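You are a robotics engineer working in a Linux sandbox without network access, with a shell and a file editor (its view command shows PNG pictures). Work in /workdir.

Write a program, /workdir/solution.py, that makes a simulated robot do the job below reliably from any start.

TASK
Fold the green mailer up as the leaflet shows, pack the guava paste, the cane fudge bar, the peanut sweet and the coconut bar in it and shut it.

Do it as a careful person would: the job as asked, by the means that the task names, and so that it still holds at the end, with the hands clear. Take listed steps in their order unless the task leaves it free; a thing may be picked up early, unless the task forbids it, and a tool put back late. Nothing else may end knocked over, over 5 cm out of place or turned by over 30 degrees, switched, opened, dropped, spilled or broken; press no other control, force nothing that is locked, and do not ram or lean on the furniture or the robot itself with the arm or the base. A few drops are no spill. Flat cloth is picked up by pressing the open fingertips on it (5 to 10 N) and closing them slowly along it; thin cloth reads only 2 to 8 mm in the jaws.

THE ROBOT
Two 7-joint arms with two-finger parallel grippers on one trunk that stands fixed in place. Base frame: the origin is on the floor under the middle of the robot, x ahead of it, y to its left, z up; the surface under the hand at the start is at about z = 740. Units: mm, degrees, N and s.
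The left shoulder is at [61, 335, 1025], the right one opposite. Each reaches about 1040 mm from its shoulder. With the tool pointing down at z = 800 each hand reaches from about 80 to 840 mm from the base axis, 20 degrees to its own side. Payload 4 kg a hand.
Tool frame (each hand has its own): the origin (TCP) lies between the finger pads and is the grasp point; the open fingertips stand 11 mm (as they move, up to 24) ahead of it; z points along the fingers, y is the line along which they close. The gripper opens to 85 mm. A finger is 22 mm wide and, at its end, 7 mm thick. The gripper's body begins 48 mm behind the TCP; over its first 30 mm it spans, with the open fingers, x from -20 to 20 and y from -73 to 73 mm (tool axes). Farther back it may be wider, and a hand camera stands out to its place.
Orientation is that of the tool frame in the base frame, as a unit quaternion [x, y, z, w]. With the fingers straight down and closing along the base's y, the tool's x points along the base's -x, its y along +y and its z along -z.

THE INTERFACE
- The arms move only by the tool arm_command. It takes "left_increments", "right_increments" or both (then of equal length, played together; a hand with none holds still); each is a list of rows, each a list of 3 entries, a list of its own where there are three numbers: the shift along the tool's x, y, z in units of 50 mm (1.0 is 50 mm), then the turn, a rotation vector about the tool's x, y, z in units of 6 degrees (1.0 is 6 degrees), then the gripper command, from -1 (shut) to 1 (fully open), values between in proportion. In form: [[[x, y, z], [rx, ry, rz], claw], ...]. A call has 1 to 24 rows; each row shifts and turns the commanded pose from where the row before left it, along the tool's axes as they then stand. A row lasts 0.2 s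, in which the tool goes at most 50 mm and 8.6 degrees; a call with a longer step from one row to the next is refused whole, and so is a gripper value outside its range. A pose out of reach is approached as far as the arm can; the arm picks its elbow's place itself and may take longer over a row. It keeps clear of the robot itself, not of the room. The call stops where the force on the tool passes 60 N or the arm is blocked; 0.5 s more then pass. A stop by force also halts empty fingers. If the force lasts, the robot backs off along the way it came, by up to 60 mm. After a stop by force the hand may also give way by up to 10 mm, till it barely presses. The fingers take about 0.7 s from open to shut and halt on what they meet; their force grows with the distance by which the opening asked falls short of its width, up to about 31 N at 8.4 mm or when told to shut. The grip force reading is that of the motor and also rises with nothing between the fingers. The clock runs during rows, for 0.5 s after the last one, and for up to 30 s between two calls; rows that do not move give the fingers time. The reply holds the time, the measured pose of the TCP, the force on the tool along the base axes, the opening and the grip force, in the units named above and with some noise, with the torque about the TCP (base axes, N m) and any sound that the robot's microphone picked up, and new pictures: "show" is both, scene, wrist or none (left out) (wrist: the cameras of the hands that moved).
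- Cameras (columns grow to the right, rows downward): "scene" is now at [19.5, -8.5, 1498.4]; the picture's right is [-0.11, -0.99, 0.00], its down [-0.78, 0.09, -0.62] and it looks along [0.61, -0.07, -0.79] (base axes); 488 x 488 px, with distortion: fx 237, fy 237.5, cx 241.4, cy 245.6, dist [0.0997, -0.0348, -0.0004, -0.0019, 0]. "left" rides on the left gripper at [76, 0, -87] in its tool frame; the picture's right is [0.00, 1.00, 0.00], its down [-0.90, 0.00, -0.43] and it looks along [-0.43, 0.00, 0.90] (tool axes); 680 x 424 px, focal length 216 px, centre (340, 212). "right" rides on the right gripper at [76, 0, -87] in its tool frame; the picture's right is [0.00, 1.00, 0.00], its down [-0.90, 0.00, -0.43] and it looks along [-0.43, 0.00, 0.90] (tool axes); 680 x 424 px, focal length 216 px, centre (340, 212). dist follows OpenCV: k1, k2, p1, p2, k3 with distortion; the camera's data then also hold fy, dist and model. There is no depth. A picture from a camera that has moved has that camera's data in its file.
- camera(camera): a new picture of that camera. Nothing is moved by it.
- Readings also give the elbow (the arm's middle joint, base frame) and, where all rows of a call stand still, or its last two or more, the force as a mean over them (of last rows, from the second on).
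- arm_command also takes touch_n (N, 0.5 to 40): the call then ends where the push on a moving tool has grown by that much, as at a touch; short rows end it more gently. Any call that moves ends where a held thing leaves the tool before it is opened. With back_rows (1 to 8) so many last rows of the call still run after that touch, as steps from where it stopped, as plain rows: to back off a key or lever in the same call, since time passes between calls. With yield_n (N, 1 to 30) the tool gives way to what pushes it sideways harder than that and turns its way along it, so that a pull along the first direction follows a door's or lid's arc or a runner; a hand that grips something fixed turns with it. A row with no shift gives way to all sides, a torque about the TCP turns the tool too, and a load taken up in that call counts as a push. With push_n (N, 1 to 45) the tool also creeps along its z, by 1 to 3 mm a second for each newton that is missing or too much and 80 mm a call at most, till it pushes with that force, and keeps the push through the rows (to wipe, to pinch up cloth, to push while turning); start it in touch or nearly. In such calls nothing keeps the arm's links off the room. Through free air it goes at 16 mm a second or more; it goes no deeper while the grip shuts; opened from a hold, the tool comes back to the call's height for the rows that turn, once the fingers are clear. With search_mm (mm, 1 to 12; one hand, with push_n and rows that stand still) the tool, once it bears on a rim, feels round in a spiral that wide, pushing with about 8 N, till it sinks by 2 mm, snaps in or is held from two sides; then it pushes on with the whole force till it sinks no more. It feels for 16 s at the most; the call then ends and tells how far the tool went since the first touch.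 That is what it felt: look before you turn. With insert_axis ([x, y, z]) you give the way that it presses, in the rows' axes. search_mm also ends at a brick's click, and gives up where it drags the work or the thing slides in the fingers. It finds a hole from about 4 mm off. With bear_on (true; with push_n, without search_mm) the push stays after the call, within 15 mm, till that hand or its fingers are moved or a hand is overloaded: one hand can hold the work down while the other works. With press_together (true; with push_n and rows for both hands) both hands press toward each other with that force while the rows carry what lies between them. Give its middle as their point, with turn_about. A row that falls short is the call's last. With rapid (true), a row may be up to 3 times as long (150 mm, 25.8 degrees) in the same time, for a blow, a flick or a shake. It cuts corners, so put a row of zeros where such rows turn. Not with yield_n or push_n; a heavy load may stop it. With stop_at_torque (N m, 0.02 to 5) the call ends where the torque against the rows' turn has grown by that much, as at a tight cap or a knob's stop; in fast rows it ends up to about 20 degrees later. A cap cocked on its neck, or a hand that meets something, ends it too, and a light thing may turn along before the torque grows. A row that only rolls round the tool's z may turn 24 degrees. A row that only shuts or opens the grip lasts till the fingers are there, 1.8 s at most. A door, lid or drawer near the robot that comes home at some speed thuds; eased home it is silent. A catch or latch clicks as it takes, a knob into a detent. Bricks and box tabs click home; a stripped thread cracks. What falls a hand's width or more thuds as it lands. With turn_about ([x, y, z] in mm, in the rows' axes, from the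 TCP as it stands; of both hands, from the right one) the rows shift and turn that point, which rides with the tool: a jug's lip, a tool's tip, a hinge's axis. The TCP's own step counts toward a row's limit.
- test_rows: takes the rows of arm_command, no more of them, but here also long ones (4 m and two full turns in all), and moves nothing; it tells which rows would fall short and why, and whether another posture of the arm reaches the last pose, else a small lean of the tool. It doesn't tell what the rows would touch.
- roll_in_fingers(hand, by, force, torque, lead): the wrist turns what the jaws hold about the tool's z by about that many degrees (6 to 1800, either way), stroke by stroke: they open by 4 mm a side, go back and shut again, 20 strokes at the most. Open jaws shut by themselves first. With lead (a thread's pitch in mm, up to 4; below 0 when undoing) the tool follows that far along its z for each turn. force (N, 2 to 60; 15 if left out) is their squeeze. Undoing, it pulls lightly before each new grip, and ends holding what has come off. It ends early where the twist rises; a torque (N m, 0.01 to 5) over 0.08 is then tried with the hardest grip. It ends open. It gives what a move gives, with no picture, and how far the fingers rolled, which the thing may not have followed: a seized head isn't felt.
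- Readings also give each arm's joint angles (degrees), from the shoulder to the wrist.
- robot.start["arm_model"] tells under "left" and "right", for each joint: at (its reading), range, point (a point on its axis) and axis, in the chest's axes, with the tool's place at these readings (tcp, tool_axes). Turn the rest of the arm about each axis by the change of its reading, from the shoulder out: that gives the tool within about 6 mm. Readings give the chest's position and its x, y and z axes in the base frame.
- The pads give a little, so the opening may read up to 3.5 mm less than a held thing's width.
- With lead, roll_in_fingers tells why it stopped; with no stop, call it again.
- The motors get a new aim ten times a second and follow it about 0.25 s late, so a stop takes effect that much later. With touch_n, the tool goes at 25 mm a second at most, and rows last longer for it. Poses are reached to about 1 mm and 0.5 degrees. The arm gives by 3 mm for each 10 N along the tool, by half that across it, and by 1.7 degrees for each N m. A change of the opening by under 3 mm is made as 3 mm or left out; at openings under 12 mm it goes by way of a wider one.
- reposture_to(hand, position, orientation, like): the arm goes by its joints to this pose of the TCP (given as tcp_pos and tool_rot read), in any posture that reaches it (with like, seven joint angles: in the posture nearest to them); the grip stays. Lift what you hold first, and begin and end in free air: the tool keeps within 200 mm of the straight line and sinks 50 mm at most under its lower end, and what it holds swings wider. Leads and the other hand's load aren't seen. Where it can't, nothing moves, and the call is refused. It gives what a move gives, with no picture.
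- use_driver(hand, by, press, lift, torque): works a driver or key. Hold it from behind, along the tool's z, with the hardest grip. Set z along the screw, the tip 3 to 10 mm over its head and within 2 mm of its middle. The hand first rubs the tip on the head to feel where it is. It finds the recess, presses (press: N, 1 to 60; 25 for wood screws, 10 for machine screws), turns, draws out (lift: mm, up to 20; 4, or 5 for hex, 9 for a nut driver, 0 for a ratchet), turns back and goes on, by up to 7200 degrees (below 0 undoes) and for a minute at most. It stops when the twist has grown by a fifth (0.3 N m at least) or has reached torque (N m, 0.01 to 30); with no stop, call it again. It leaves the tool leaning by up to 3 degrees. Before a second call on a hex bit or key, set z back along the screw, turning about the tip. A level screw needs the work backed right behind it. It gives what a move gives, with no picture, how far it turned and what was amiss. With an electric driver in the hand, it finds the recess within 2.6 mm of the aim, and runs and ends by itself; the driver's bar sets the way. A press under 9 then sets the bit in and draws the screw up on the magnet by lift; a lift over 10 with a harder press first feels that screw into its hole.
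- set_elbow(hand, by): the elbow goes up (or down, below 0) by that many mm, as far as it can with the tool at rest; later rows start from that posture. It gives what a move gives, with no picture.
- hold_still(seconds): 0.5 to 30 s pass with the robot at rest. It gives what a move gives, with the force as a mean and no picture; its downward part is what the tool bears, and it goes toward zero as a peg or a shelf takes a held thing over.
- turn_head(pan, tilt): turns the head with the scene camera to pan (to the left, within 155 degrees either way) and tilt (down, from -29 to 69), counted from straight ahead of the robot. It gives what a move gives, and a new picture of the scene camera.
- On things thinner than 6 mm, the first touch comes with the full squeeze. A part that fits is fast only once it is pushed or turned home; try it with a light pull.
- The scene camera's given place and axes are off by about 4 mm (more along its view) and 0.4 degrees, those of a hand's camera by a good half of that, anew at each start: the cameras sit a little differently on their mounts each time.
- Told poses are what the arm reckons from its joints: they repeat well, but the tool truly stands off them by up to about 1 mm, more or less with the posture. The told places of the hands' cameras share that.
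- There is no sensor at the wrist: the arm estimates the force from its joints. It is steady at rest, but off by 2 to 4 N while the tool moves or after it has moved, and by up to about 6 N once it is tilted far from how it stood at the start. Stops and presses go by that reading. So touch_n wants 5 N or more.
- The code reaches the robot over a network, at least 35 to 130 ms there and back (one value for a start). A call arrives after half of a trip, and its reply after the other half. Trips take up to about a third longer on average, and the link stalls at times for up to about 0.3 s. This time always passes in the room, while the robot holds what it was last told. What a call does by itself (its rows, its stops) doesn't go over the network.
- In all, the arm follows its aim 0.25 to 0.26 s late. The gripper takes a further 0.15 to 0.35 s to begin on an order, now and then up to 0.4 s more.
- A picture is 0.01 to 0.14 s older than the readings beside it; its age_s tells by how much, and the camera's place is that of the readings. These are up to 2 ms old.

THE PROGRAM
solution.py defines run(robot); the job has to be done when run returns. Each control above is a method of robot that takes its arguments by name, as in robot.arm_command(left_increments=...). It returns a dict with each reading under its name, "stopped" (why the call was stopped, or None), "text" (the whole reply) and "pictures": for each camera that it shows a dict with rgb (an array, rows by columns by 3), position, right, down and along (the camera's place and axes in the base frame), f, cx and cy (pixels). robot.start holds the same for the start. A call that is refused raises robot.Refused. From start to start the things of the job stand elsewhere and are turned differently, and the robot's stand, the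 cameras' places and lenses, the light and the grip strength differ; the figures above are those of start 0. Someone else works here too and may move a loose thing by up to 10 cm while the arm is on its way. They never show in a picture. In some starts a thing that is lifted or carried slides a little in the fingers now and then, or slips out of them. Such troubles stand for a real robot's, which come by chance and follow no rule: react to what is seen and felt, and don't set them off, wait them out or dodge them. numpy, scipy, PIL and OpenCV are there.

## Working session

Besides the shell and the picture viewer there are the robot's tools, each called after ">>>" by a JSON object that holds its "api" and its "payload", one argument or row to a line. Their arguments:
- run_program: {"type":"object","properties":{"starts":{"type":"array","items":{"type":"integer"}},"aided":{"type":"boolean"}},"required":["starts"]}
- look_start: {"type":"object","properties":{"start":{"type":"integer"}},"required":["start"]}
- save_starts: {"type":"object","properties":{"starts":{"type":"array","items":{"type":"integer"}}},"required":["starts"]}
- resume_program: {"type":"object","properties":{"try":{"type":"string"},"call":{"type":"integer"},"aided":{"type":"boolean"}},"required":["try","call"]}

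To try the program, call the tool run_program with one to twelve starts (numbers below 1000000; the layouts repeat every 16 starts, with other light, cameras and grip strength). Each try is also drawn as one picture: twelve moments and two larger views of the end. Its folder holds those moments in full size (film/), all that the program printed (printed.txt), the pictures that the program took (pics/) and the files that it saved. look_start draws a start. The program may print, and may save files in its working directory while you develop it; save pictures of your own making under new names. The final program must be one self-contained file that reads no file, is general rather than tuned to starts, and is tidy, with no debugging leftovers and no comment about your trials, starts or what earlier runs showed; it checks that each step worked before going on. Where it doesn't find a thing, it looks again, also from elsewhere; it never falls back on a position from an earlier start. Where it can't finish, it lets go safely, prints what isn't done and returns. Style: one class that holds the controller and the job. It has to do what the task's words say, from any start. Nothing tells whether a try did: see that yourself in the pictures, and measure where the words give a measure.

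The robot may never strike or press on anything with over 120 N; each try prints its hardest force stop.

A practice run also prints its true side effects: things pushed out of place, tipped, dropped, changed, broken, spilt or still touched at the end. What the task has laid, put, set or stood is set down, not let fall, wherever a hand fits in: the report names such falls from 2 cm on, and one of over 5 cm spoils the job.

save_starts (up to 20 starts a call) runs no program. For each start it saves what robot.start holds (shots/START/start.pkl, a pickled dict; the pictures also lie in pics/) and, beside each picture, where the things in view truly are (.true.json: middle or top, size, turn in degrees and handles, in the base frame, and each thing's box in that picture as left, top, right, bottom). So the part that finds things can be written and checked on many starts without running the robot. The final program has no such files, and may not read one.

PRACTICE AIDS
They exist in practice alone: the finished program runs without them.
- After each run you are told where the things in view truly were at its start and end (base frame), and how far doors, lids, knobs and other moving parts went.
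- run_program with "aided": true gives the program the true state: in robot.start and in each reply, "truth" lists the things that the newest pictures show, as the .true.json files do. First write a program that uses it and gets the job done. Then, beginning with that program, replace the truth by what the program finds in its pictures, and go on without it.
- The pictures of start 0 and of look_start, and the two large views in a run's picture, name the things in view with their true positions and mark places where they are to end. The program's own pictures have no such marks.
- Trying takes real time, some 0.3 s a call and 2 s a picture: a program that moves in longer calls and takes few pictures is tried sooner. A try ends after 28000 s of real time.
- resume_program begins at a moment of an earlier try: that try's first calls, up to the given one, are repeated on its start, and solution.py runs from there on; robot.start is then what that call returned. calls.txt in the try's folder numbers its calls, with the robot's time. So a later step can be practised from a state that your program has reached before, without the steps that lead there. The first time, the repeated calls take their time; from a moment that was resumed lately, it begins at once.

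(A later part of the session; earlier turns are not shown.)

```bash
cd /workdir; sed -n 1,400p src/e_job.py
```

```text
    # ---------------------------------------------------------------- surveying the table

    def scan(self, spread=220):
        """Pictures of the table from both hands, first of its near half, then, turned round, of its far half."""
        views = []
        for x, z, tilt, yaw in ((560, 1030, 0, 0), (660, 975, -12, 179)):
            turned = {k: rot([0, 1, 0], tilt) @ rot(UP, -k * yaw) @ DOWN for k in HANDS}
            self.move_both({k: [([x, -spread * k, z], turned[k], 85)] for k in HANDS}, rest=2)
            views += [self.picture(camera) for camera in CAMERAS]
        self.move_both({k: [([540, -280 * k, 1030], DOWN)] for k in HANDS})
        return views

    def find_sweets(self, names, views=None):
        """Note where these sweets lie on the table, looking from other places for those not seen."""
        for spread in (220, 380, 130):
            views = views or self.scan(spread)
            for name in names:
                self.sweets[name] = self.sight([view for view in views if view['camera'] != 'scene'], name,
                                               (self.edge[0] + 260, 0), (240, 560))
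            self.table_views, views = views, None
            names = [name for name in names if self.sweets[name] is None]
            if not names:
                return
        raise RuntimeError('not found: ' + ', '.join(names))

    def survey(self):
        """Find the flat mailer, which also shows how the cameras sit on their mounts, the table's edge and the sweets."""
        self.state = self.robot.turn_head(pan=0, tilt=52)
        self.go_home()
        views = self.scan()
        self.box = np.array([610.0, 0, 0])
        self.search(views, 220, 180)
        self.fit(views)
        doubt = self.fit(views, calibrate=True)
        green, wood = self.cover(views, [self.box])[:, 0]
        if doubt > 3 or green < 0.3 or wood > 0.1 * green:
            raise RuntimeError('the mailer is not found')
        self.edge = self.find_edge(views[1:3])
        if self.edge is None:
            raise RuntimeError("the table's edge is not found")
        self.find_sweets(list(SWEETS), views)

    def at_edge(self, inset):
        """The box pose square to the table's edge, lid away from the robot, its middle so far from the edge."""
        return np.array([self.edge[0] + inset, 0, -90 - np.degrees(np.arctan(self.edge[1]))])

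    def station(self):
        """The box pose at which it is packed and shut."""
        return np.array([max(590, self.edge[0] + 80), 0, -90])

    def off(self, pose):
        """How far (mm) the box is from a pose; along the table's edge counts less."""
        return np.linalg.norm(np.r_[self.box[:2] - pose[:2], wrap(self.box[2] - pose[2])] * [1, 0.4, 2])

    # ---------------------------------------------------------------- handling the sweets

    @staticmethod
    def grasp(pose, lean, height, size, opening=None):
        """The waypoint whose fingertips, once closed to size, stand so high over the table at pose (x, y, yaw)."""
        level = rot(UP, pose[2]) @ DOWN
        orientation = level @ rot([0, 1, 0], -lean)
        tip = np.array([*pose[:2], TABLE + height + 11 * sind(abs(lean))]) + 3 * level[:, 0]
        return tip - orientation[:, 2] * reach(size), orientation, opening

    def possible(self, k, name, pose, lean, size, box):
        """Whether hand k reaches a grasp, clear of the other sweets and of the open box (a pose, or None)."""
        position, orientation, _ = self.grasp(pose, lean, 3, size)
        wrist = position - WRIST * orientation[:, 2] - SHOULDER * [1, -k, 1]
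        if max(np.linalg.norm(wrist + up) for up in (0, 100 * UP, -110 * orientation[:, 2])) > ARM:
            return False
        fingers = [(x, side * (min(85, size + 30) / 2 + 5), 14, 8) for x in (-6, 6) for side in (1, -1)]
        balls = np.array(HAND_SHAPE + fingers)
        centres = position + balls[:, :3] @ orientation.T - [0, 0, TABLE]
        blocks = [(other, (0, 0, 0), np.array(SWEETS[key][:3]) * [0.5, 0.5, 1])
                  for key, other in self.sweets.items() if key != name and other is not None]
        blocks += [(box, *block) for block in OPEN_BOX if box is not None]
        for place, middle, half in blocks:
            local = (centres - [*place[:2], 0]) @ rot(UP, place[2]) - middle
            if (np.linalg.norm(np.maximum(np.abs(local) - half, 0), axis=1) < balls[:, 3]).any():
                return False
        return True

    def plan_grasp(self, name, pose, box, to_pack=True):
        """Hand, turn from the sweet's length, lean and width of a grasp, or None. To pack, it is across the width."""
        k = 1 if pose[1] < (0 if box is None else box[1]) else -1
        leans, turns, yaws = ((12,), (0, 180), (-165, 20)) if to_pack else (
            (12, -12, 24, -24, 34, -34), (0, 180, 90, 270), (-255, 10))
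        for lean in leans:
            for turn in turns:
                size, yaw = SWEETS[name][turn % 180 == 0], (k * (pose[2] + turn) - yaws[0]) % 360 + yaws[0]
                if yaw <= yaws[1] and self.possible(k, name, (*pose[:2], k * yaw), lean, size, box):
                    return k, k * yaw - pose[2], lean, size
        return None

    def lane(self, k, x, y):
        """The nearest place to x, y at which hand k may turn as it likes beside the open box."""
        middle = self.box[1] if self.angles['outer', k] else 0
        return np.array([x, middle - k * max(255, k * (middle - y))])

    def travel(self, k, goal, lean, height, size, opening=None, **options):
        """Go to a grasp (x, y, yaw) by the lane beside the box. The hand turns where the arm has room to."""
        def at(place, yaw=goal[2]):
            return self.grasp((*place[:2], yaw), lean, height, size, opening)

        x, y, z = self.aim[k][0]
        way = [(np.r_[self.lane(k, x, y), z],)]
        if not np.allclose(at(goal)[1], self.aim[k][1], atol=0.15):
            corner = self.lane(k, min(x, 600), y)
            way += [(np.r_[corner, z],), *[at(corner, yaw) for yaw in np.linspace(self.yaw(k), goal[2], 4)[1:]]]
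        return self.move(k, *way, at(self.lane(k, *goal[:2])), at(goal), **options)

    def yaw(self, k):
        """The hand's yaw, counted the way that its wrist is free to turn."""
        orientation = self.aim[k][1]
        return k * ((k * np.degrees(np.arctan2(-orientation[0, 1], orientation[1, 1])) + 290) % 360 - 290)

    def retire(self, k):
        """Take the hand up and into its lane, facing ahead."""
        self.move(k, self.raised(k, max(0, TABLE + 125 - self.aim[k][0][2])))
        self.travel(k, np.r_[self.lane(k, min(self.aim[k][0][0], 600), 0), 0], 0, 125, 0)

    def take(self, name, plan):
        """Pick a sweet up, looking at it on the way down. Returns whether the hand has it."""
        k, turn, lean, size = plan
        opening, pose = min(85, size + 30), self.sweets[name]

        def over(height, opening=None):
            return self.grasp(pose + [0, 0, turn], lean, height, size, opening)

        def hover(distance):
            position, orientation, _ = over(3)
            return position - orientation[:, 2] * distance, orientation, opening

        self.move(k, self.raised(k, max(0, TABLE + 120 - self.aim[k][0][2])))
        above = np.r_[pose[:2] + hover(110)[0][:2] - hover(0)[0][:2], pose[2] + turn]
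        self.travel(k, above, lean, 110 * cosd(lean), size, opening, rest=1)
        for distance in (40, 0):
            seen = self.sight([self.picture(HANDS[k])], name, pose[:2], (130, 130))
            change = None if seen is None else np.r_[seen[:2] - pose[:2], wrap(seen[2] - pose[2], 180)]
            if seen is None or np.abs(change).max() > 15:
                self.sweets[name] = seen
                self.move(k, hover(110))
                return False
            pose = pose + change
            self.move(k, hover(distance), step=25, rest=1)
        self.sweets[name] = None
        self.move(k, *[over(3, size + 6)] * 3, over(3, size - 3), rest=4)
        if abs(self.width(k) - size) < 4 and self.move(k, over(32), step=10, rest=1, loaded=True):
            if self.width(k) > size - 2.4:
                return True
        self.release(k, size + 20)
        return False

    def release(self, k, opening):
        self.move(k, (None, None, min(85, opening)), rest=3)
        self.move(k, self.raised(k, max(20, TABLE + 125 - self.aim[k][0][2])), step=25, rest=1)

    def shift_sweet(self, name, keep_off, box):
        """Set a sweet down on the nearest bare spot from which it can be packed, clear of the points to keep off."""
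        start = self.sweets[name]
        plan = self.plan_grasp(name, start, box, to_pack=False)
        if plan is None:
            raise RuntimeError(f'the {name} is out of reach')
        k, turn, lean, size = plan
        xs, ys = np.arange(self.edge[0], 780, 10), -k * np.arange(210.0, 540, 10)
        bare = np.max([self.from_above(view, 'wood', xs, ys, 0) for view in self.table_views], 0) > 0.5
        bare |= np.hypot(xs[:, None] - start[0], ys - start[1]) < 70
        bare = cv2.erode(bare.astype(np.uint8), np.ones((9, 9)), borderValue=0)
        keep_off = np.vstack([keep_off, *[self.zone([(-35, 35, -30, 30)], pose) for other, pose in self.sweets.items()
                                          if other != name and pose is not None]])
        places = sorted((np.array([xs[i], ys[j], start[2]]) for i, j in np.argwhere(bare)),
                        key=lambda place: np.linalg.norm(place - start))
        for place in places:
            if (np.linalg.norm(keep_off - place[:2], axis=1).min() > 55
                    and self.possible(k, name, place + [0, 0, turn], lean, size, box)
                    and all(self.plan_grasp(name, place + [12, 12 * k, yaw], self.station() if box is None else box)
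                            for yaw in (-6, 6))):
                break
        else:
            raise RuntimeError(f'there is no free place for the {name}')
        if self.take(name, plan):
            goal = place + [0, 0, turn]
            if (self.travel(k, goal, lean, 32, size, step=25, loaded=True)
                    and self.move(k, self.grasp(goal, lean, 3, size), step=8, loaded=True)):
                self.sweets[name] = place
            self.release(k, size + 16)

    def pack_sweet(self, name, plan):
        """Put a sweet in the box, across it. The first two lie on the floor and the others on them."""
        k, _, lean, size = plan
        u = (-29, 27, -31, 30)[len(self.packed)]
        floor = 2 * SKIN + (SWEETS[self.packed[-2]][2] if len(self.packed) > 1 else 0)

        def place(u, v):
            return np.r_[self.at(u, v, 0)[:2], self.box[2] + 90]

        def carry(u, v, height, step):
            return self.move(k, self.grasp(place(u, v), lean, height, size), step=step, loaded=True)

        if not self.take(name, plan):
            return
        carried = self.travel(k, place(255 * k, -20), lean, 32, size, step=30, loaded=True)
        if carried:
            self.look(-k)
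        carried = (carried and carry(150 * k, -20, 32, 30) and carry(140 * k, -15, 72, 30) and carry(u, 2, 72, 30)
                   and carry(u, 2, floor + 17, 20) and carry(u, 2, floor + 3, 6) and self.width(k) > size - 2.4)
        self.release(k, size + 7)
        inside = self.sight([self.picture(HANDS[k])], name, self.box[:2], (40, 75), floor)
        self.move(k, self.grasp(place(255 * k, -20), lean, 120, size))
        if carried or inside is not None:
            self.packed.append(name)

    def pack(self):
        for name in SWEETS:
            for _ in range(7):
                if name in self.packed:
                    break
                if self.sweets[name] is None:
                    self.find_sweets([name])
                k = 1 if self.sweets[name][1] < self.box[1] else -1
                self.retire(-k)
                self.watch(-k)
                plan = self.plan_grasp(name, self.sweets[name], self.box)
                if plan is None:
                    self.shift_sweet(name, self.zone([(-170, 170, -150, 330)], self.box), self.box)
                else:
                    self.pack_sweet(name, plan)
            if name not in self.packed:
                raise RuntimeError(f'the {name} is not in the box')

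    # ---------------------------------------------------------------- bringing the blank to the table's edge

    @staticmethod
    def zone(rectangles, pose):
        """Points of the table all over these rectangles (u from, u to, v from, v to) at a pose."""
        points = [(u, v) for u0, u1, v0, v1 in rectangles
                  for u in np.linspace(u0, u1, 25) for v in np.linspace(v0, v1, 25)]
        return points @ rot(UP, pose[2])[:2, :2].T + pose[:2]

    def route(self, goal):
        """Poses through which the blank slides. A wide turn is made where little of it hangs over the edge."""
        turn = wrap(goal[2] - self.box[2])
        yaws = self.box[2] + np.linspace(0, turn, int(abs(turn) / 12) + 2)
        turning = [np.r_[[self.edge[0] + 175, 0] - rot(UP, yaw)[:2, :2] @ PIVOT, yaw] for yaw in yaws]
        return [self.box, *(turning if abs(turn) > 40 else []), np.r_[goal[:2], yaws[-1]]]

    def clear_way(self, stops):
        """Shift the sweets that are in the way of the blank or the hands, or awkward to take once the box stands."""
        poses = [pose for a, b in zip(stops, stops[1:]) for pose in np.linspace(a, b, 8)]
        swept = np.vstack([self.rim[1][::2, :2] @ rot(UP, pose[2])[:2, :2].T + pose[:2] for pose in poses])
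        keep_off = np.vstack([swept, self.zone(WORK_ZONE, stops[-1])])
        shifted = False
        for name, (length, width, *_) in SWEETS.items():
            for _ in range(5):
                if self.sweets[name] is None:
                    self.find_sweets([name])
                pose = self.sweets[name]
                local = np.abs((keep_off - pose[:2]) @ rot(UP, pose[2])[:2, :2])
                in_the_way = (local < [length / 2 + 8, width / 2 + 8]).all(1).any()
                if not in_the_way and self.plan_grasp(name, pose, self.station()):
                    break
                self.shift_sweet(name, keep_off, None)
                self.retire(1 if pose[1] < 0 else -1)
                shifted = True
            else:
                raise RuntimeError(f'the {name} stays in the way')
        return shifted

    def drag(self, stops):
        """Slide the mailer through these poses under both hands, pulling on until the arms' give is made up."""
        poses = [pose for a, b in zip([self.box, *stops], stops)
                 for pose in np.linspace(a, b, int(np.linalg.norm((b - a) * [1, 1, 2.5]) / 15) + 2)[1:]]
        tips = {k: self.local(k)[:2] for k in HANDS}
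        ways = {k: [(np.r_[pose[:2] + rot(UP, pose[2])[:2, :2] @ tips[k], self.aim[k][0][2]],) for pose in poses]
                for k in HANDS}
        self.move_both(ways)
        for _ in range(4):
            behind = {k: (ways[k][-1][0] - self.pose(k)[0]) * [1, 1, 0] for k in HANDS}
            if max(map(np.linalg.norm, behind.values())) < 1.5:
                break
            self.move_both({k: [(self.aim[k][0] + behind[k],)] for k in HANDS})
        self.move_both({k: [(np.r_[self.pose(k)[0][:2], self.aim[k][0][2]],)] for k in HANDS})
        self.box = stops[-1]

    def slide(self, tips, stops):
        """Press on the flat blank at tips and drag it, for as long as the fingertips stay where they were put."""
        self.move_both({k: [self.tip_at(*tips[k], 60, DOWN), self.tip_at(*tips[k], 12, DOWN)] for k in HANDS})
        self.move_both({k: [self.tip_at(*tips[k], -6, DOWN)] for k in HANDS}, step=8)
        for _ in range(4):
            self.look(1, -1)
            if self.off(stops[-1]) < 2.5 or max(np.linalg.norm(self.local(k)[:2] - tips[k]) for k in HANDS) > 14:
                break
            self.drag(stops)
            stops = stops[-1:]
        self.move_both({k: [self.raised(k, 20), self.raised(k, 125)] for k in HANDS})

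    def position(self):
        """Slide the blank to where its front wall overhangs the table's edge."""
        goal = self.at_edge(50)
        for _ in range(12):
            self.move_both({k: [([self.edge[0] + 150, -215 * k, 930], rot([1, 0, 0], 15 * k) @ DOWN, 0)]
                            for k in HANDS}, rest=1)
            self.look(1, -1)
            stops = self.route(goal)
            if self.clear_way(stops):
                continue
            if self.off(goal) < 4:
                return self.go_home()
            yaw, middle = stops[-1][2], [0, 24]
            if len(stops) > 2:
                stops = [stop for stop in stops[:-1] if abs(stop[2] - stops[0][2]) < 75]
                yaw, middle = (stops[0][2] + stops[-1][2]) / 2, [0, 10]
            self.slide({k: rot(UP, -yaw)[:2, :2] @ [0, -105 * k] + middle for k in HANDS}, stops[1:])
        raise RuntimeError('the mailer does not slide to its place')

    # ---------------------------------------------------------------- folding the walls

    def watch(self, *hands, check=()):
        """Take these hands to their perches and look."""
        self.move_both({k: [self.perch(k)] for k in hands}, rest=1)
        return self.look(*hands, check=check)

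    def press(self, k, u, v, orientation, depth=18, above=30):
        """Hold the base down with the shut fingertips; the arm's spring makes some 30 N of the depth."""
        self.move(k, self.touch((u, v, above), -UP, orientation), self.touch((u, v, 8), -UP, orientation))
        self.move(k, self.touch((u, v, 2 * SKIN - depth), -UP, orientation), step=10)
        if self.pose(k)[0][2] - self.aim[k][0][2] < depth / 2:
            raise RuntimeError('the hand does not bear on the mailer')

    def inside(self, k):
        return abs(self.local(k)[0]) < 80

    def hold(self, k, aside=True):
        """Hold the base down between the walls: aside, to leave the other hand room, or else clear of the ears."""
        u, orientation = (28, self.lean(k, 18, -25)) if aside else (14, self.lean(k, 11, -45))
        self.move(k, self.raised(k, max(0, TABLE + (40 if self.inside(k) else 110) - self.aim[k][0][2])))
        self.press(k, u * k, 5, orientation, depth=17, above=20 if self.inside(k) else 70)

    def let_go(self, k):
        self.move(k, self.drawn_back(k, 110), self.touch((200 * k, -10, 130), -UP, self.lean(k, 15)))

    def back_wall(self):
        """Rock the blank on the table's edge to get a finger under the lid, and lift lid and wall with it."""
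        self.watch(1, -1, check=['back'])
        if self.off(self.at_edge(50)) > 9:
            self.position()
            self.watch(1, -1)
        low, middle, high = self.lean(1, 62, 10, -80), self.lean(1, 50, 30, -60), self.lean(1, 30, 30, -30)
        rocking = self.lean(-1, 20, -90)

        def behind(angle, u, radius, orientation):
            normal = np.array([0, -sind(angle), cosd(angle)])
            point = np.array([u, 54 + radius * cosd(angle), SKIN + radius * sind(angle)]) - SKIN * normal
            return self.touch(point, normal, orientation)

        self.move_both({-1: [self.touch((-15, -97, 30), -UP, rocking)],
                        1: [self.touch((175, 190, 70), -UP, low), self.touch((160, 186, 4), -UP, low)]})
        self.move(-1, self.touch((-15, -97, -11), -UP, rocking), step=8)
        self.move(1, self.touch((108, 176, 4), -UP, low), step=25)
        self.move(-1, self.touch((-15, -97, 30), -UP, rocking), step=15)
        self.press(-1, -42, -20, self.lean(-1, 57, -75, 15), above=40)
        self.move(1, *[behind(angle, 105, 128, low) for angle in (20, 35, 50)], step=15)
        self.move(1, behind(65, 108, 128, low), behind(80, 108, 126, low), behind(95, 108, 122, middle), step=20)
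        self.move(1, behind(105, 85, 100, middle), behind(115, 60, 70, high), behind(122, 45, 50, high),
                  *[behind(angle, 45, 46, high) for angle in (130, 145, 159)], step=15)
        self.wait(CREASE_TIME)
        self.move(1, behind(120, 45, 46, high), behind(100, 70, 46, middle), behind(85, 125, 50, middle),
                  behind(70, 175, 60, middle), step=20)
        self.angles['back'] = 85
        self.watch(1, check=['back'])
        if self.angles['back'] < 65:
            raise RuntimeError('the back wall does not stand')

    def front_wall(self):
        """Lift the overhanging front wall from below."""
        holding, pushing = self.lean(-1, 40, -5), self.lean(1, 35, -90)

        def corner(v, h):
            return self.at(28, v, h) - pushing @ [-11, 0, TIP], pushing

        def outside(angle):
            normal = np.array([0, sind(angle), cosd(angle)])
            point = np.array([28, -54 - 44 * cosd(angle), SKIN + 44 * sind(angle)]) - SKIN * normal
            return self.touch(point, normal, pushing)

        if not self.inside(-1):
            self.watch(1, -1)
        self.move_both({-1: [self.raised(-1, 25), self.touch((-40, -10, 40), -UP, self.lean(-1, 35, -30)),
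                             self.touch((-50, 17, 30), -UP, holding)],
                        1: [self.touch((150, -80, 110), -UP, self.lean(1, 10, -90)), self.touch((28, -135, 40), -UP, pushing)]})
        self.press(-1, -50, 17, holding)
        self.move(1, corner(-122, 0), corner(-100, -28), step=20)
        self.move(1, corner(-92, -28), corner(-92, 14), *map(outside, (*range(45, 136, 15), 147, 157)), step=12)
        self.wait(CREASE_TIME)
        self.move(1, *map(outside, (120, 100, 80, 60)), step=20)
        self.move(1, self.raised(1, 70))
        self.hold(-1)
        self.angles['front'] = 86
        self.move(1, self.touch((200, -50, 125), -UP, self.lean(1, 20, -20)))
        self.watch(1, check=['front'])
```

```bash
cd /workdir; sed -n 401,790p src/e_job.py
```

```text
        if self.angles['front'] < 65:
            raise RuntimeError('the front wall does not stand')

    def ear(self, k, end):
        """Push the ear on side k at the front (-1) or back (1) flat against its wall; it springs back to square."""
        up, inward = np.array([0, end * cosd(88), sind(88)]), np.array([0, -end * sind(88), cosd(88)])

        def behind(angle):
            def blend(*values):
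                return np.interp(angle, [0, 60, 100, 160], values)

            along = np.array([k * cosd(angle), 0, 0]) + inward * sind(angle)
            normal = inward * cosd(angle) - [k * sind(angle), 0, 0]
            orientation = (self.lean(k, blend(50, 45, 35, 28), blend(12, 0, -20, -45)) if end > 0 else
                           self.lean(k, blend(21, 25, 25, 22), blend(-70, -25, 0, 20)))
            point = [89.5 * k, 54 * end, SKIN] + up * blend(12, 16, 16, 11) + along * blend(38, 38, 38, 36)
            return self.touch(point - SKIN * normal, normal, orientation)

        start, side = behind(-36), self.axes() @ [k * (end > 0), 0, 0]
        self.move(k, (start[0] + 70 * side + 75 * UP, *start[1:]), (start[0] + 45 * side + 8 * UP,), start)
        self.move(k, *map(behind, (*range(0, 166, 15), 174)), step=15, rest=8)
        self.move(k, *map(behind, (149, 124, 99, 74, 60)), step=20)
        self.move(k, self.shifted(k, 45 * k, 0, 10), self.shifted(k, 0, 0, 60))

    def ears(self, k):
        names = [('back ear', k), ('front ear', k)]
        if not self.inside(-k):
            if self.inside(k):
                self.let_go(k)
            self.hold(-k)
            self.watch(k)
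        for name, end in zip(names, (1, -1)):
            if self.angles[name] < 60:
                self.ear(k, end)
                self.angles[name] = 90
        self.watch(k, check=names)
        if min(self.angles[name] for name in names) < 60:
            raise RuntimeError('an ear is not turned in')

    def upright(self):
        """Whether the front and back walls stand so that a side wall passes over their ears."""
        return self.angles['front'] > 83 and self.angles['back'] > 80

    def square(self):
        """Press the front and back walls upright again."""
        def before(v, h, u=70):
            return self.touch((-u, v, h), [0, 1, 0], self.lean(-1, 20))

        def behind(v, h, u=76):
            return self.touch((-u, v, h), [0, -1, 0], self.lean(-1, 55, 14, 14))

        if not self.inside(1):
            self.watch(1, -1)
        for beyond in (0, 2, 4):
            self.hold(1, aside=False)
            self.move(-1, before(-60, 135, 190), before(-84, 90), before(-84, 35))
            self.move(-1, before(-53 + beyond, 35), step=10, rest=2)
            self.move(-1, before(-80, 35), before(-60, 110, 175), behind(90, 80, 200), behind(85, 40))
            self.move(-1, behind(52 - beyond, 40), step=10, rest=2)
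            self.move(-1, behind(85, 40), behind(90, 80, 200))
            self.angles.update(front=87, back=87)
            self.watch(-1)
            if self.upright():
                return
        raise RuntimeError('the front and back walls are not upright')

    def overhangs(self, k):
        """Whether a finger fits under the front corner of the flat side k, clear of the table's edge."""
        x, y, _ = self.at(225 * k, -45, 0)
        return 17 < self.edge[0] + self.edge[1] * y - x < 34

    def overhang(self):
        """Slide the box out until the front corners of its flat sides overhang the table's edge."""
        if not self.inside(1):
            self.watch(1, -1)
        for _ in range(5):
            if not self.upright():
                self.square()
            elif all(map(self.overhangs, HANDS)):
                return
            else:
                self.hold(1, aside=False)
                self.move(-1, self.touch((-160, 10, 60), -UP, self.lean(-1, 25)))
                self.press(-1, -135, 14, self.lean(-1, 25), depth=10)
                self.drag([self.at_edge(17)])
                self.move(-1, self.raised(-1, 15), self.touch((-170, 14, 60), -UP, self.lean(-1, 25)))
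                self.watch(-1)
        raise RuntimeError("the box does not slide to the table's edge")

    def finger_at(self, k, u, h, lean, opening, behind, v=-12):
        """The waypoint that puts the inner finger's tip, so far behind its pad, at a point on side k."""
        position, orientation, _ = self.tip_at(u * k, v, h, self.lean(k, lean), opening)
        return position - k * orientation[:, 1] * (opening / 2 + behind), orientation, opening

    def set_side(self, k, *angles):
        self.angles.update(zip((('outer', k), ('top', k), ('inner', k)), angles))

    def lift_side(self, k):
        """Lift the flat side from below and hook one finger over it."""
        def under(u, h):
            return self.tip_at(u * k, -45, h, self.lean(k, 40))

        def outside(angle, radius, lean, opening=0, v=-12):
            return self.finger_at(k, 93 + radius * cosd(angle) + SKIN * sind(angle),
                                  SKIN + radius * sind(angle) - SKIN * cosd(angle), lean, opening, 7, v)

        def over(angle, radius, lean):
            return self.finger_at(k, 93 - radius * sind(angle), 59 + radius * cosd(angle), lean, 48, 7)

        if not self.overhangs(k):
            raise RuntimeError("the side does not overhang the table's edge")
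        self.move(k, under(250, 70), under(243, 14), step=30)
        self.move(k, under(240, -12), under(224, -28), step=10)
        self.move(k, under(204, -28), under(200, 15), outside(20, 102, 40, v=-38), outside(35, 102, 40, v=-28),
                  outside(50, 104, 40, v=-20), outside(65, 107, 45), outside(80, 109, 48), outside(90, 109, 50), step=15)
        self.move(k, outside(90, 109, 50, 48), step=9, rest=2)
        self.move(k, over(15, 49, 46), over(30, 47, 39), over(45, 45, 31), over(60, 43, 22), over(75, 42, 14), step=10)

    def raise_side(self, k):
        """Raise a side that has sprung half open with one finger, the other finger standing over its inner wall."""
        def outside(angle, lean, opening=80, away=0):
            radius = 50 + away
            return self.finger_at(k, 93 + radius * cosd(angle) + SKIN * sind(angle),
                                  SKIN + radius * sind(angle) - SKIN * cosd(angle), lean, opening, -opening)

        self.move(k, self.tip_at(215 * k, -12, 110, self.lean(k, 50), 80), outside(14, 55, away=35))
        self.move(k, outside(22, 55), outside(40, 55), outside(60, 50), outside(75, 46), outside(90, 42), step=12)
        self.move(k, outside(90, 36, 64), outside(88, 28, 52), self.finger_at(k, 56, 66, 16, 48, 0), step=8, turn=4)

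    def roll_in(self, k):
        """Roll the inner wall of the raised side k down and pinch it against the outer wall."""
        def within(u, h, opening, lean=0):
            return self.finger_at(k, u, h, lean, opening, 0)

        self.clicks = 0
        self.set_side(k, 90, 90, 90)
        self.move(k, within(56, 59, 48, 8), within(56, 48, 48, 4), step=10)
        self.move(k, within(55, 35, 44), within(56, 23, 41), step=6, rest=1)
        self.move(k, within(62, 16, 34), within(69, 12, 26), step=4, rest=2)
        if self.pose(k)[0][2] - self.aim[k][0][2] > 9:
            raise RuntimeError('the inner wall is caught')
        self.move(k, within(77, 11, 18), step=4, rest=2)
        self.move(k, within(89.5, 10, 0), step=5, rest=4)
        for _ in range(6):
            if self.width(k) < 11.5:
                break
            self.wait(1)
        if not 6 < self.width(k) < 11.5:
            raise RuntimeError('the side wall does not close')
        self.move(k, (None, None, 44), rest=4)
        self.move(k, self.raised(k, 72))

    def seat(self, k):
        """Press on the side wall's top until its tabs click into their slots."""
        pressing = self.lean(k, 10)
        self.move(k, self.tip_at(88 * k, -8, 80, pressing), rest=3)
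        for v, depth in ((-8, 49), (-24, 45), (16, 45), (-8, 40)):
            self.move(k, *[self.tip_at(88 * k, v, h, pressing) for h in (70, 64, 56, depth)], step=8, rest=2)
            self.move(k, self.tip_at(88 * k, v, 80, pressing))
            if self.clicks >= 2:
                return
        raise RuntimeError("the side wall's tabs do not click home")

    def side_wall(self, k):
        outer = self.angles['outer', k]
        if outer < 90:
            (self.raise_side if outer else self.lift_side)(k)
            self.roll_in(k)
        self.seat(k)

    def astride(self, k, h, opening):
        return self.at(89.5 * k, -8, h + TIP), self.lean(k), opening

    def pinch_wall(self, k):
        """Hold the box down by a finished side wall."""
        self.move(k, self.astride(k, 85, 36), rest=2)
        self.move(k, self.astride(k, 35, 36), self.astride(k, 35, 0), step=25, rest=3)
        if not 6 < self.width(k) < 13:
            raise RuntimeError('the side wall is not between the fingers')
        self.move(k, self.astride(k, 31, 0))

    def move_box(self, goal):
        """Move the box to a pose by its pinched left wall."""
        self.move(-1, self.astride(-1, 40, 0))
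        self.box = goal
        self.move(-1, self.astride(-1, 40, 0), self.astride(-1, 34, 0), step=25)

    def review_side(self, k):
        """With both hands clear, see whether side k lies flat, has sprung half open or stands."""
        self.watch(1, -1, check=[('outer', k)])
        outer = self.angles['outer', k]
        self.set_side(k, *((0, 0, 0) if outer < 25 else (outer, 40, 45) if outer < 80 else (90, 90, 90)))
        self.look(1, -1)

    def left_side(self):
        if not self.inside(1):
            self.review_side(-1)
            if not self.angles['outer', -1]:
                self.overhang()
            elif not self.upright():
                self.square()
        self.hold(1)
        self.side_wall(-1)

    def right_side(self):
        if not self.inside(1):
            self.review_side(1)
        self.pinch_wall(-1)
        if self.inside(1):
            self.let_go(1)
        self.watch(1)
        if not self.angles['outer', 1] and not self.overhangs(1):
            self.move_box(self.at_edge(19))
            self.move(-1, self.astride(-1, 31, 0))
            self.look(1)
        self.side_wall(1)

    def carry_in(self):
        """Move the box from the table's edge to where it is packed and shut."""
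        if self.grip[-1] > 0 or self.width(-1) < 6:
            self.watch(1, -1)
            self.pinch_wall(-1)
        self.move(1, self.raised(1, 40), self.tip_at(260, -10, 140, self.lean(1, 15)))
        self.move_box(self.station())
        self.move(-1, self.astride(-1, 34, 40), rest=4)
        self.move(-1, self.astride(-1, 130, 40), self.tip_at(-230, -20, 130, self.lean(-1), 40))
        self.go_home()
        self.watch(1, -1)
        if self.off(self.station()) > 20:
            raise RuntimeError('the box is not where it was to go')

    # ---------------------------------------------------------------- shutting the lid

    @staticmethod
    def lid_axes(angle):
        """The lid's hinge, the way along the lid from it and the lid's inward normal."""
        return np.array([0, 54, 59.25]), np.array([0, -sind(angle), cosd(angle)]), np.array([0, -cosd(angle), -sind(angle)])

    def tool_axes(self, x, z):
        return self.axes() @ np.column_stack([x, np.cross(z, x), z])

    def on_wing(self, k, fold, lid, height=68, opening=0):
        hinge, along, inward = self.lid_axes(lid)
        wing = np.array([k * cosd(fold), 0, 0]) + inward * sind(fold)
        return self.at(*(hinge + [83 * k, 0, 0] + wing * 26 + along * (height + TIP))), self.tool_axes(-wing, -along), opening

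    def on_tuck(self, fold, u=66, opening=0):
        hinge, along, inward = self.lid_axes(HALF_SHUT)
        tuck = along * cosd(fold) + inward * sind(fold)
        return self.at(*(hinge + along * 105 + tuck * 41 + [u + TIP, 0, 0])), self.tool_axes(-tuck, [-1, 0, 0]), opening

    def brace(self, lid, back=1, up=0):
        """The left hand lying on the lid with its fingertips behind the back wall, so that lid and box both stay."""
        hinge, along, inward = self.lid_axes(lid - 36)
        return self.at(*(hinge + [0, back, up] - inward * 11.5 + along * (TIP - 17))), self.tool_axes([1, 0, 0], -along), 0

    def edge_at(self, point, into, orientation):
        """The waypoint at which the fingertips' leading edge, going along into, is at a point."""
        x, y, _ = orientation.T @ self.axes() @ into
        return self.at(*point) - orientation @ [11 * np.tanh(3 * x), 7 * np.tanh(3 * y), TIP], orientation, 0

    def has_card(self, k):
        return 1.2 < self.width(k) < 6

    def fold_wings(self):
        """Pinch both wings, fold them in and lean the lid by them until they are inside the walls."""
        self.watch(1, -1)
        if self.off(self.station()) > 20:
            self.carry_in()
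        self.look(1, -1, check=['lid', ('wing', 1), ('wing', -1), 'tuck'])
        lid, folds = self.angles['lid'], {k: self.angles['wing', k] for k in HANDS}
        self.move_both({k: [(self.at(260 * k, 0, 300),)] for k in HANDS})
        for k in HANDS:
            self.reposture(k, self.aim[k][0], self.on_wing(k, 0, 0)[1], ELBOW_OUT_CAMERA_IN)
        self.move_both({k: [self.on_wing(k, folds[k], lid, 125, 40)] for k in HANDS})
        self.move_both({k: [self.on_wing(k, folds[k], lid, 68, 40), self.on_wing(k, folds[k], lid)] for k in HANDS}, step=20, rest=4)
        if not all(map(self.has_card, HANDS)):
            raise RuntimeError('a wing is not between the fingers')
        self.move_both({k: [self.on_wing(k, fold, lid) for fold in np.linspace(folds[k], 93, 9)[1:]] for k in HANDS}, turn=6)
        self.move_both({k: [self.on_wing(k, 93, angle) for angle in np.linspace(lid, HALF_SHUT, 9)[1:]]
                        + [self.on_wing(k, 90, HALF_SHUT)] for k in HANDS}, turn=4, rest=2)
        if not all(map(self.has_card, HANDS)):
            raise RuntimeError('a wing has slipped from the fingers')

    def leave_wing(self, k):
        self.move(k, self.on_wing(k, 90, HALF_SHUT, 68, 16), rest=3)
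        self.move(k, self.on_wing(k, 90, HALF_SHUT, 125, 16), step=20)

    def fold_tuck(self):
        """The right hand takes the tuck flap and folds it, while the left changes over to bracing the lid."""
        start = self.angles['tuck']
        self.leave_wing(1)
        self.move(1, self.shifted(1, 70, 0, 0), self.on_tuck(start, 130, 50))
        self.move(1, self.on_tuck(start, 66, 50), self.on_tuck(start), step=20, rest=4)
        if not self.has_card(1):
            raise RuntimeError('the tuck flap is not between the fingers')
        self.leave_wing(-1)
        above = self.brace(HALF_SHUT, 25, 60)
        self.move(-1, self.shifted(-1, -70, 0, 0), (self.at(-170, 10, 190), *above[1:]),
                  (above[0] + self.axes() @ [-100, 0, 20],), above)
        self.move(-1, self.brace(HALF_SHUT, 12, 8), self.brace(HALF_SHUT), step=15)
        self.move(1, *map(self.on_tuck, np.linspace(start, 95, 13)[1:]), turn=2, rest=5)
        self.move(1, *map(self.on_tuck, np.linspace(95, 58, 5)[1:]), turn=3)
        self.move(1, self.on_tuck(58, 66, 24), rest=3)
        self.move(1, self.on_tuck(58, 130, 24))

    def close_lid(self):
        """A fingertip steers the tuck flap inside the front wall as the lid comes down; then the lid is pressed home."""
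        steering = self.lean(1, 58, -40, 130)

        def on_flap(lid, fold, radius=45):
            hinge, along, inward = self.lid_axes(lid)
            normal = inward * cosd(fold) - along * sind(fold)
            point = hinge + along * 105 + (along * cosd(fold) + inward * sind(fold)) * radius - normal * SKIN
            return self.edge_at(point, normal, steering)

        def on_lid(h):
            return self.edge_at((0, -44, h), -UP, self.brace(HALF_SHUT)[1])

        self.move(1, (self.at(150, -90, 170), steering, 0), on_flap(HALF_SHUT, 10))
        self.move(1, *[on_flap(HALF_SHUT, fold, min(45, 72 - 0.295 * fold)) for fold in range(40, 121, 10)], step=8)
        self.move_both({1: [on_flap(60, 120, 36), on_flap(64, 118, 33), on_flap(69, 112, 27)],
                        -1: [self.brace(60), self.brace(64), self.brace(69)]}, step=12)
        self.move(1, self.shifted(1, 15, -25, 10), self.shifted(1, 120, -30, 30))
        self.move(-1, self.brace(76), self.brace(83), self.brace(88), turn=3)
        self.move(-1, self.brace(80, 10, 25), self.brace(HALF_SHUT, 0, 60), on_lid(110), on_lid(85))
        self.move(-1, on_lid(60), on_lid(50), step=5, rest=5)
        self.move(-1, self.raised(-1, 100))

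    def shut(self):
        self.fold_wings()
        self.fold_tuck()
        self.close_lid()
        self.angles.update({'lid': 90, 'tuck': 90, ('wing', 1): 90, ('wing', -1): 90})
        self.go_home()
        self.watch(1, -1, check=['lid', 'tuck', ('wing', 1), ('wing', -1)])
        if min(self.angles[name] for name in ('lid', 'tuck', ('wing', 1), ('wing', -1))) < 80:
            raise RuntimeError('the lid is not shut')
        self.move_both({k: [self.raised(k, 100)] for k in HANDS})

    # ---------------------------------------------------------------- the whole job

    def steps(self):
        return [('finding the things', self.survey),
                ("bringing the mailer to the table's edge", self.position),
                ('raising the back wall', self.back_wall),
                ('raising the front wall', self.front_wall),
                ('turning the right ears in', lambda: self.ears(1)),
                ('turning the left ears in', lambda: self.ears(-1)),
                ('squaring the walls', self.square),
                ('sliding the box out', self.overhang),
                ('rolling the left side in', self.left_side),
                ('rolling the right side in', self.right_side),
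                ('moving the box back from the edge', self.carry_in),
                ('packing the sweets', self.pack),
                ('shutting the lid', self.shut)]

    def attempt(self, what, step):
        """Do a step; after trouble, clear the hands and try it again."""
        for _ in range(3):
            try:
                step()
                return True
            except (RuntimeError, self.robot.Refused) as trouble:
                print(f'Trouble in {what}: {trouble}')
            try:
                self.withdraw()
            except (RuntimeError, self.robot.Refused) as trouble:
                print(f'Trouble in clearing the hands: {trouble}')
        return False

    def work(self):
        steps = self.steps()
        for index, (what, step) in enumerate(steps):
            if not self.attempt(what, step):
                print('Not done: ' + '; '.join(what for what, _ in steps[index:]))
                return
        print('The mailer is folded, packed and shut.')


def run(robot):
    Job(robot).work()
```

```bash
cd /workdir; cat dev/aid.py; cat dev/lk.py; cat tmp/t21.py; cat tmp/t22.py; cat tmp/rep.py
```

```text
# ======================================================================== development harness (not in the final program)
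import os, sys, pickle, builtins, json, traceback
START = int(os.getcwd().split('start')[-1].split('_')[0])
def log(*a):
    with open('log.txt', 'a') as f: builtins.print(*a, file=f)
def print(*a): log('!!', *a); builtins.print(*a)
def short(n): return n if isinstance(n, str) else 'LR'[n[1] > 0] + ''.join(w[:3] for w in n[0].split())
TRUE = {'front wall': 'front', 'back wall': 'back', 'lid': 'lid', 'tuck flap': 'tuck'}
for k_, h_ in HANDS.items():
    TRUE.update({f'{h_} front ear': ('front ear', k_), f'{h_} back ear': ('back ear', k_), f'{h_} outer wall': ('outer', k_), f'{h_} wall top': ('top', k_), f'{h_} inner wall': ('inner', k_), f'{h_} lid wing': ('wing', k_)})
class Spy:
    def __init__(s, robot): s.r = robot; s.start = robot.start; s.Refused = robot.Refused; s.n = 0; s.truth = {}
    def __getattr__(s, name):
        def call(**kw):
            out = getattr(s.r, name)(**kw); s.n += 1
            for t in out.get('truth') or []: s.truth[t['name']] = t
            if name != 'camera':
                for l in out['text'].split('\n'):
                    if l and not l.startswith(('left_', 'right_', 'time_s', 'chest', 'head', 'left joints', 'right joints')): log('    >>', l)
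                with open('joints.txt', 'a') as f: builtins.print(json.dumps([s.job.where()] + [[out[h + '_tcp_pos'], out[h + '_tool_rot'], out[h + '_joint angles']] for h in ('left', 'right')]), file=f)
            return out
        return call
class Dev(Job):
    KEEP = ('aim', 'grip', 'mount', 'mount_certainty', 'box', 'angles', 'sweets', 'packed', 'edge', 'clicks', 'table_views')
    def __init__(s, robot):
        spy = Spy(robot); spy.job = s; super().__init__(spy); s.sur = type(robot).__name__ == 'Sim'; s.raw = robot; s.nlook = 0; s.n0 = 0; s.first = 0; s.last = 99; s.shots = []
    def where(s):
        f = sys._getframe(1)
        while f and (f.f_code.co_name in ('call', 'where', 'move', 'move_both', 'wait', 'reposture', 'look', '<genexpr>', 'picture', 'watch', 'sight', 'travel', 'carry', '<listcomp>')): f = f.f_back
        return f'{f.f_code.co_name}:{f.f_lineno}'
    def move_both(s, ways, *a, **kw):
        try: return super().move_both(ways, *a, **kw)
        finally:
            L = s.state; o = []; f = lambda v: ','.join(f'{x:.0f}' for x in v); A = s.axes().T
            for k in ways:
                h = HANDS[k]; p, R = s.pose(k); e = A @ (p - s.aim[k][0]); F = A @ L[h + '_force']; an = np.linalg.norm(Rotation.from_matrix(R @ s.aim[k][1].T).as_rotvec(degrees=True))
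                t = (f' e={f(e)} F={f(F)}' if np.abs(e).max() > 2.6 or np.abs(F).max() > 5.5 else '') + (f' a={an:.0f}' if an > 2.5 else '') + (f" w={L[h + '_gripper_width']}/{L[h + '_gripper_force']:.0f}N" if abs(s.width(k) - s.grip[k]) > 1.1 else '')
                if t: o.append(h[0].upper() + t)
            log(f"[{s.where()}] {L['time_s']}", *o)
    def picture(s, camera):
        r = s.robot.camera(camera=camera); s.shots.append((camera, r['pictures'][camera])); return s.view(camera, r['pictures'][camera])
    def dump(s, tag, **more):
        if not s.sur: pickle.dump(dict(tag=tag, t=s.state['time_s'], shots=s.shots, truth=dict(s.robot.truth), mount=s.mount, after=(s.box, dict(s.angles)), **more), open(f'look{s.nlook:02}.pkl', 'wb'))
        s.nlook += 1; s.shots = []
    def compare(s, tag, check=()):
        T = s.robot.truth; b = T.get('green mailer'); o = [f'{s.box[0]:.1f},{s.box[1]:.1f},{s.box[2]:.1f}']
        if b: o.append(f"err {s.box[0] - b['centre'][0]:.1f},{s.box[1] - b['centre'][1]:.1f},{wrap(s.box[2] - b['yaw']):.1f}" + (f" tilt {b['tilt']}" if b['tilt'] > .5 else ''))
        for n, key in TRUE.items():
            t = T.get('green mailer ' + n); mine = s.angles[key]
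            if t and (abs(t['now'] - mine) > (4 if isinstance(key, str) else 17) or key in check) or not t and not b and (key in check or key in ('front', 'back')): o.append(f"{short(key)}={mine:.0f}" + (f"/{t['now']:.0f}" if t else ''))
        if s.shots: o.append('gw %.2f,%.3f' % tuple(s.cover([s.view(*x) for x in s.shots], [s.box])[:, 0]))
        log(f'  {tag}#{s.nlook}', *o)
    def look(s, *hands, check=()):
        s.robot.truth = {}; s.shots = []; before = (s.box, dict(s.angles))
        try: return super().look(*hands, check=check)
        finally: s.compare('look ' + s.where().split(':')[0], check); s.dump('look', before=before, check=check)
    def survey(s):
        try: super().survey()
        finally: s.compare('survey'); log('   edge', np.round(s.edge, 3) if s.edge is not None else None, *[np.round(m, 1).tolist() for m in s.mount.values()]); s.dump('survey')
    def sight(s, views, name, centre, span, floor=0.):
        best = max((s.spot(v, name, centre, span, floor) for v in views), key=lambda m: m[0]); t = s.robot.truth.get(name); p = best[1]
        if s.sur: return np.array([*t['centre'][:2], t['yaw']], float) if (np.abs(np.array(t['centre'][:2]) - centre) <= span).all() else None
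        spot = s.spot; s.spot = lambda *a: best
        try: out = super().sight(views[:1], name, centre, span, floor)
        finally: del s.spot
        log(f'  sight#{s.nlook}', name[:5], f'{best[0]:.2f}', 'NONE' if out is None else '', '' if p is None else f'{p[0]:.0f},{p[1]:.0f},{p[2]:.0f}' + (f" err {p[0] - t['centre'][0]:.1f},{p[1] - t['centre'][1]:.1f},{wrap(p[2] - t['yaw'], 180):.0f} z{t['centre'][2]:.0f}" if t else ''))
        if len(views) == 1: s.dump('sight', name=name, args=(centre, span, floor))
        return out
    def attempt(s, what, step):
        i = [w for w, _ in s.steps()].index(what)
        if i < s.first: return True
        if i > s.last: return False
        log(f"== step {i} {what} call {s.n0 + s.robot.n} t={s.state['time_s']}")
        pickle.dump(({k: getattr(s, k, None) for k in s.KEEP}, s.n0 + s.robot.n), open(f'step{i}.pkl', 'wb'))
        if s.sur: s.raw.save(f'sim{i}.pkl')
        ok = super().attempt(what, step)
        if s.sur: s.raw.snap(what[-22:])
        return ok
    def withdraw(s):
        log('   TRUE', *[f"{short(TRUE[t['name'][13:]])}={t['now']:.0f}" if 'now' in t else f"{t['name'][:5]}{t['centre']}{t['yaw']}" for c in CAMERAS for t in s.robot.camera(camera=c).get('truth') or [] if 'centre' in t or 'now' in t][:22])
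        if GIVE_UP: raise SystemExit
        super().withdraw()
    def resume(s, folder, i):
        kept, s.n0 = pickle.load(open(f'/workdir/{folder}/step{i}.pkl', 'rb')); s.__dict__.update(kept); s.first = i
        log('resumed', [np.round(s.pose(k)[0] - s.aim[k][0], 1).tolist() for k in HANDS])
GIVE_UP = False
def run(robot):
    j = Dev(robot)
    try: plan(j)
    except SystemExit: pass
    except Exception: log(traceback.format_exc()); raise
def plan(j): j.work()
import sys,pickle,numpy as np,cv2,glob,os
sys.path.insert(0,'/workdir')
G={}; exec(''.join(open(f).read() for f in sorted(glob.glob('/workdir/src/[a-e]_*.py'))),G); globals().update(G)
class R:
    start=pickle.load(open('/workdir/shots/10/start.pkl','rb'))
def load(run,n):
    d=pickle.load(open(f'/workdir/runs/{run}/look{n:02}.pkl','rb')); j=Job(R); j.mount=d['mount']; j.box,j.angles=d['after'][0],dict(d['after'][1])
    return j,[j.view(*x) for x in d['shots']],d
def draw(j,v,z=2):
    im=cv2.resize(v['rgb'].astype(np.uint8),None,fx=z,fy=z,interpolation=cv2.INTER_CUBIC)
    px,dp=j.project(v,j.outline(j.fold(j.box,j.angles))[0])
    for p in px[dp>10]: cv2.circle(im,tuple(np.round((p+.5)*z).astype(int).tolist()),1,(255,0,255),-1)
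    return im
if __name__=='__main__':
    j,V,d=load(sys.argv[1],int(sys.argv[2])); ims=[]
    for v in V:
        im=draw(j,v,2 if v['camera']!='scene' else 4)
        if v['camera']=='scene':
            c=((j.project(v,j.at(0,0,50))[0])*4).astype(int); im=im[max(0,c[1]-424):,max(0,c[0]-300):][:848,:600]
        ims.append(im)
    cv2.imwrite('/workdir/tmp/a.png',cv2.resize(np.hstack(ims),None,fx=.7,fy=.7,interpolation=cv2.INTER_AREA)[...,::-1])
import sys; sys.path.insert(0,'/workdir/dev')
from lk import *
D={}
for run in sorted(glob.glob('runs/02[4-6]_start*')+glob.glob('runs/03*_start*')):
    run=run[5:]
    if not os.path.isdir('runs/'+run): continue
    for f in sorted(glob.glob(f'runs/{run}/look*.pkl')):
        n=int(f[-6:-4]); d=pickle.load(open(f,'rb'))
        if d['tag']!='sight': continue
        j,V,d=load(run,n); v=V[-1]; name=d['name']; t=d['truth'].get(name)
        if not t or np.abs(np.array(t['centre'][:2])-d['args'][0]).max()>100: continue
        xs,ys,top,light=j.tops(v,name,t['centre'][:2],(12,12),2.,d['args'][2])
        tint=(top.mean((0,1))-np.log(v['table']+10))@[[1,-1],[-1,2],[0,-1]]
        D.setdefault((name,d['args'][2]>0),[]).append((*tint.round(2),np.exp(top.max(2).mean()).round(),run,n))
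for k,v in sorted(D.items()):
    print(k,len(v),SWEETS[k[0]][4:])
    for i in (0,1): 
        v.sort(key=lambda x:x[i]); print('   ',[(float(x[i]),x[3][4:],x[4]) for x in v[:2]+v[-3:]])
import sys; sys.path.insert(0,'/workdir/dev')
from lk import *
import re
src=''.join(open(f).read() for f in sorted(glob.glob('/workdir/src/[a-e]_*.py')))
src=src.replace("return max(found, key=lambda match: match[0])","return found")
exec(src,G); Job=G['Job']
import lk; lk.Job=Job
part=int(sys.argv[1]); out=[]
runs=[r[5:] for r in sorted(glob.glob('runs/02[4-9]_start*')) if os.path.isdir(r)]
for run in runs[part::2]:
    for f in sorted(glob.glob(f'runs/{run}/look*.pkl')):
        n=int(f[-6:-4]); d=pickle.load(open(f,'rb'))
        if d['tag']=='look': continue
        j,V,d=lk.load(run,n)
        if d['tag']=='survey': cases=[(nm,[v for v in V if v['camera']!='scene'],((670,0),(240,560),0.)) for nm in ('coconut bar','peanut sweet')]
        elif d['name'] in ('coconut bar','peanut sweet'): cases=[(d['name'],V[-1:],d['args'])]
        else: continue
        for name,vs,args in cases:
            t=d['truth'].get(name)
            if not t: continue
            fs=[m for v in vs for m in j.spot(v,name,*args) if m[1] is not None]
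            e=lambda m:np.linalg.norm(m[1][:2]-t['centre'][:2])
            tr=max([m for m in fs if e(m)<10],key=lambda m:m[0],default=(0,np.zeros(3))); fa=max([m for m in fs if e(m)>=10],key=lambda m:m[0],default=(0,np.zeros(3)))
            print(name[:5],'box' if args[2] else d['tag'],f'{tr[0]:.2f} {fa[0]:.2f} {e(tr):.1f}',run,n,fa[1].round(),flush=True)
import sys,re,glob
for r in sorted(glob.glob(f'runs/{sys.argv[1]}_start*/')):
    L=open(r+'log.txt').read().split('\n'); o=[]
    ts=[(l.split()[2],float(l.split('t=')[1])) for l in L if l.startswith('== step')]
    n=lambda w:sum(l.startswith('['+w) for l in L)
    for l in L:
        if 'Trouble' in l or 'Not done' in l or 'NONE' in l or 'Trace' in l: o.append(l.strip()[:110])
        elif '>>' in l and 'click' not in l and 'stops so far' not in l: o.append(l.strip()[:70])
        m=re.search(r'(look|survey|sight).* err ([-\d.]+),([-\d.]+),([-\d.]+)',l)
        if m and 'NONE' not in l and (max(abs(float(m[2])),abs(float(m[3])))>(4.5 if m[1]=='sight' else 2.5) or abs(float(m[4]))>(3 if m[1]=='sight' else 1.3)): o.append(l.strip()[:110])
        m=re.match(r'\[(\w+):\d+\].*F=(-?\d+),(-?\d+),(-?\d+)',l)
        if m and m[1] not in('press','drag','slide','seat','withdraw','go_home') and max(abs(int(x)) for g in re.findall(r'F=(-?\d+),(-?\d+),(-?\d+)',l) for x in g)>=float(sys.argv[2] if len(sys.argv)>2 else 16) and not (m[1] in('back_wall','close_lid')): o.append(l.strip()[:90])
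    print('--',r[5:-1],'pos %.0f s'%(ts[2][1]-ts[1][1]) if len(ts)>2 else '','slides',sum('look slide' in l for l in L),'shifts',n('shift_sweet')//2,'scans',n('scan')//3,'ovh',sum('look overhang' in l for l in L),'sq',sum('look square' in l for l in L), [l.split('look ')[1] for l in L if 'look shut' in l][-1:] )
    for x in o: print('     ',x)
```

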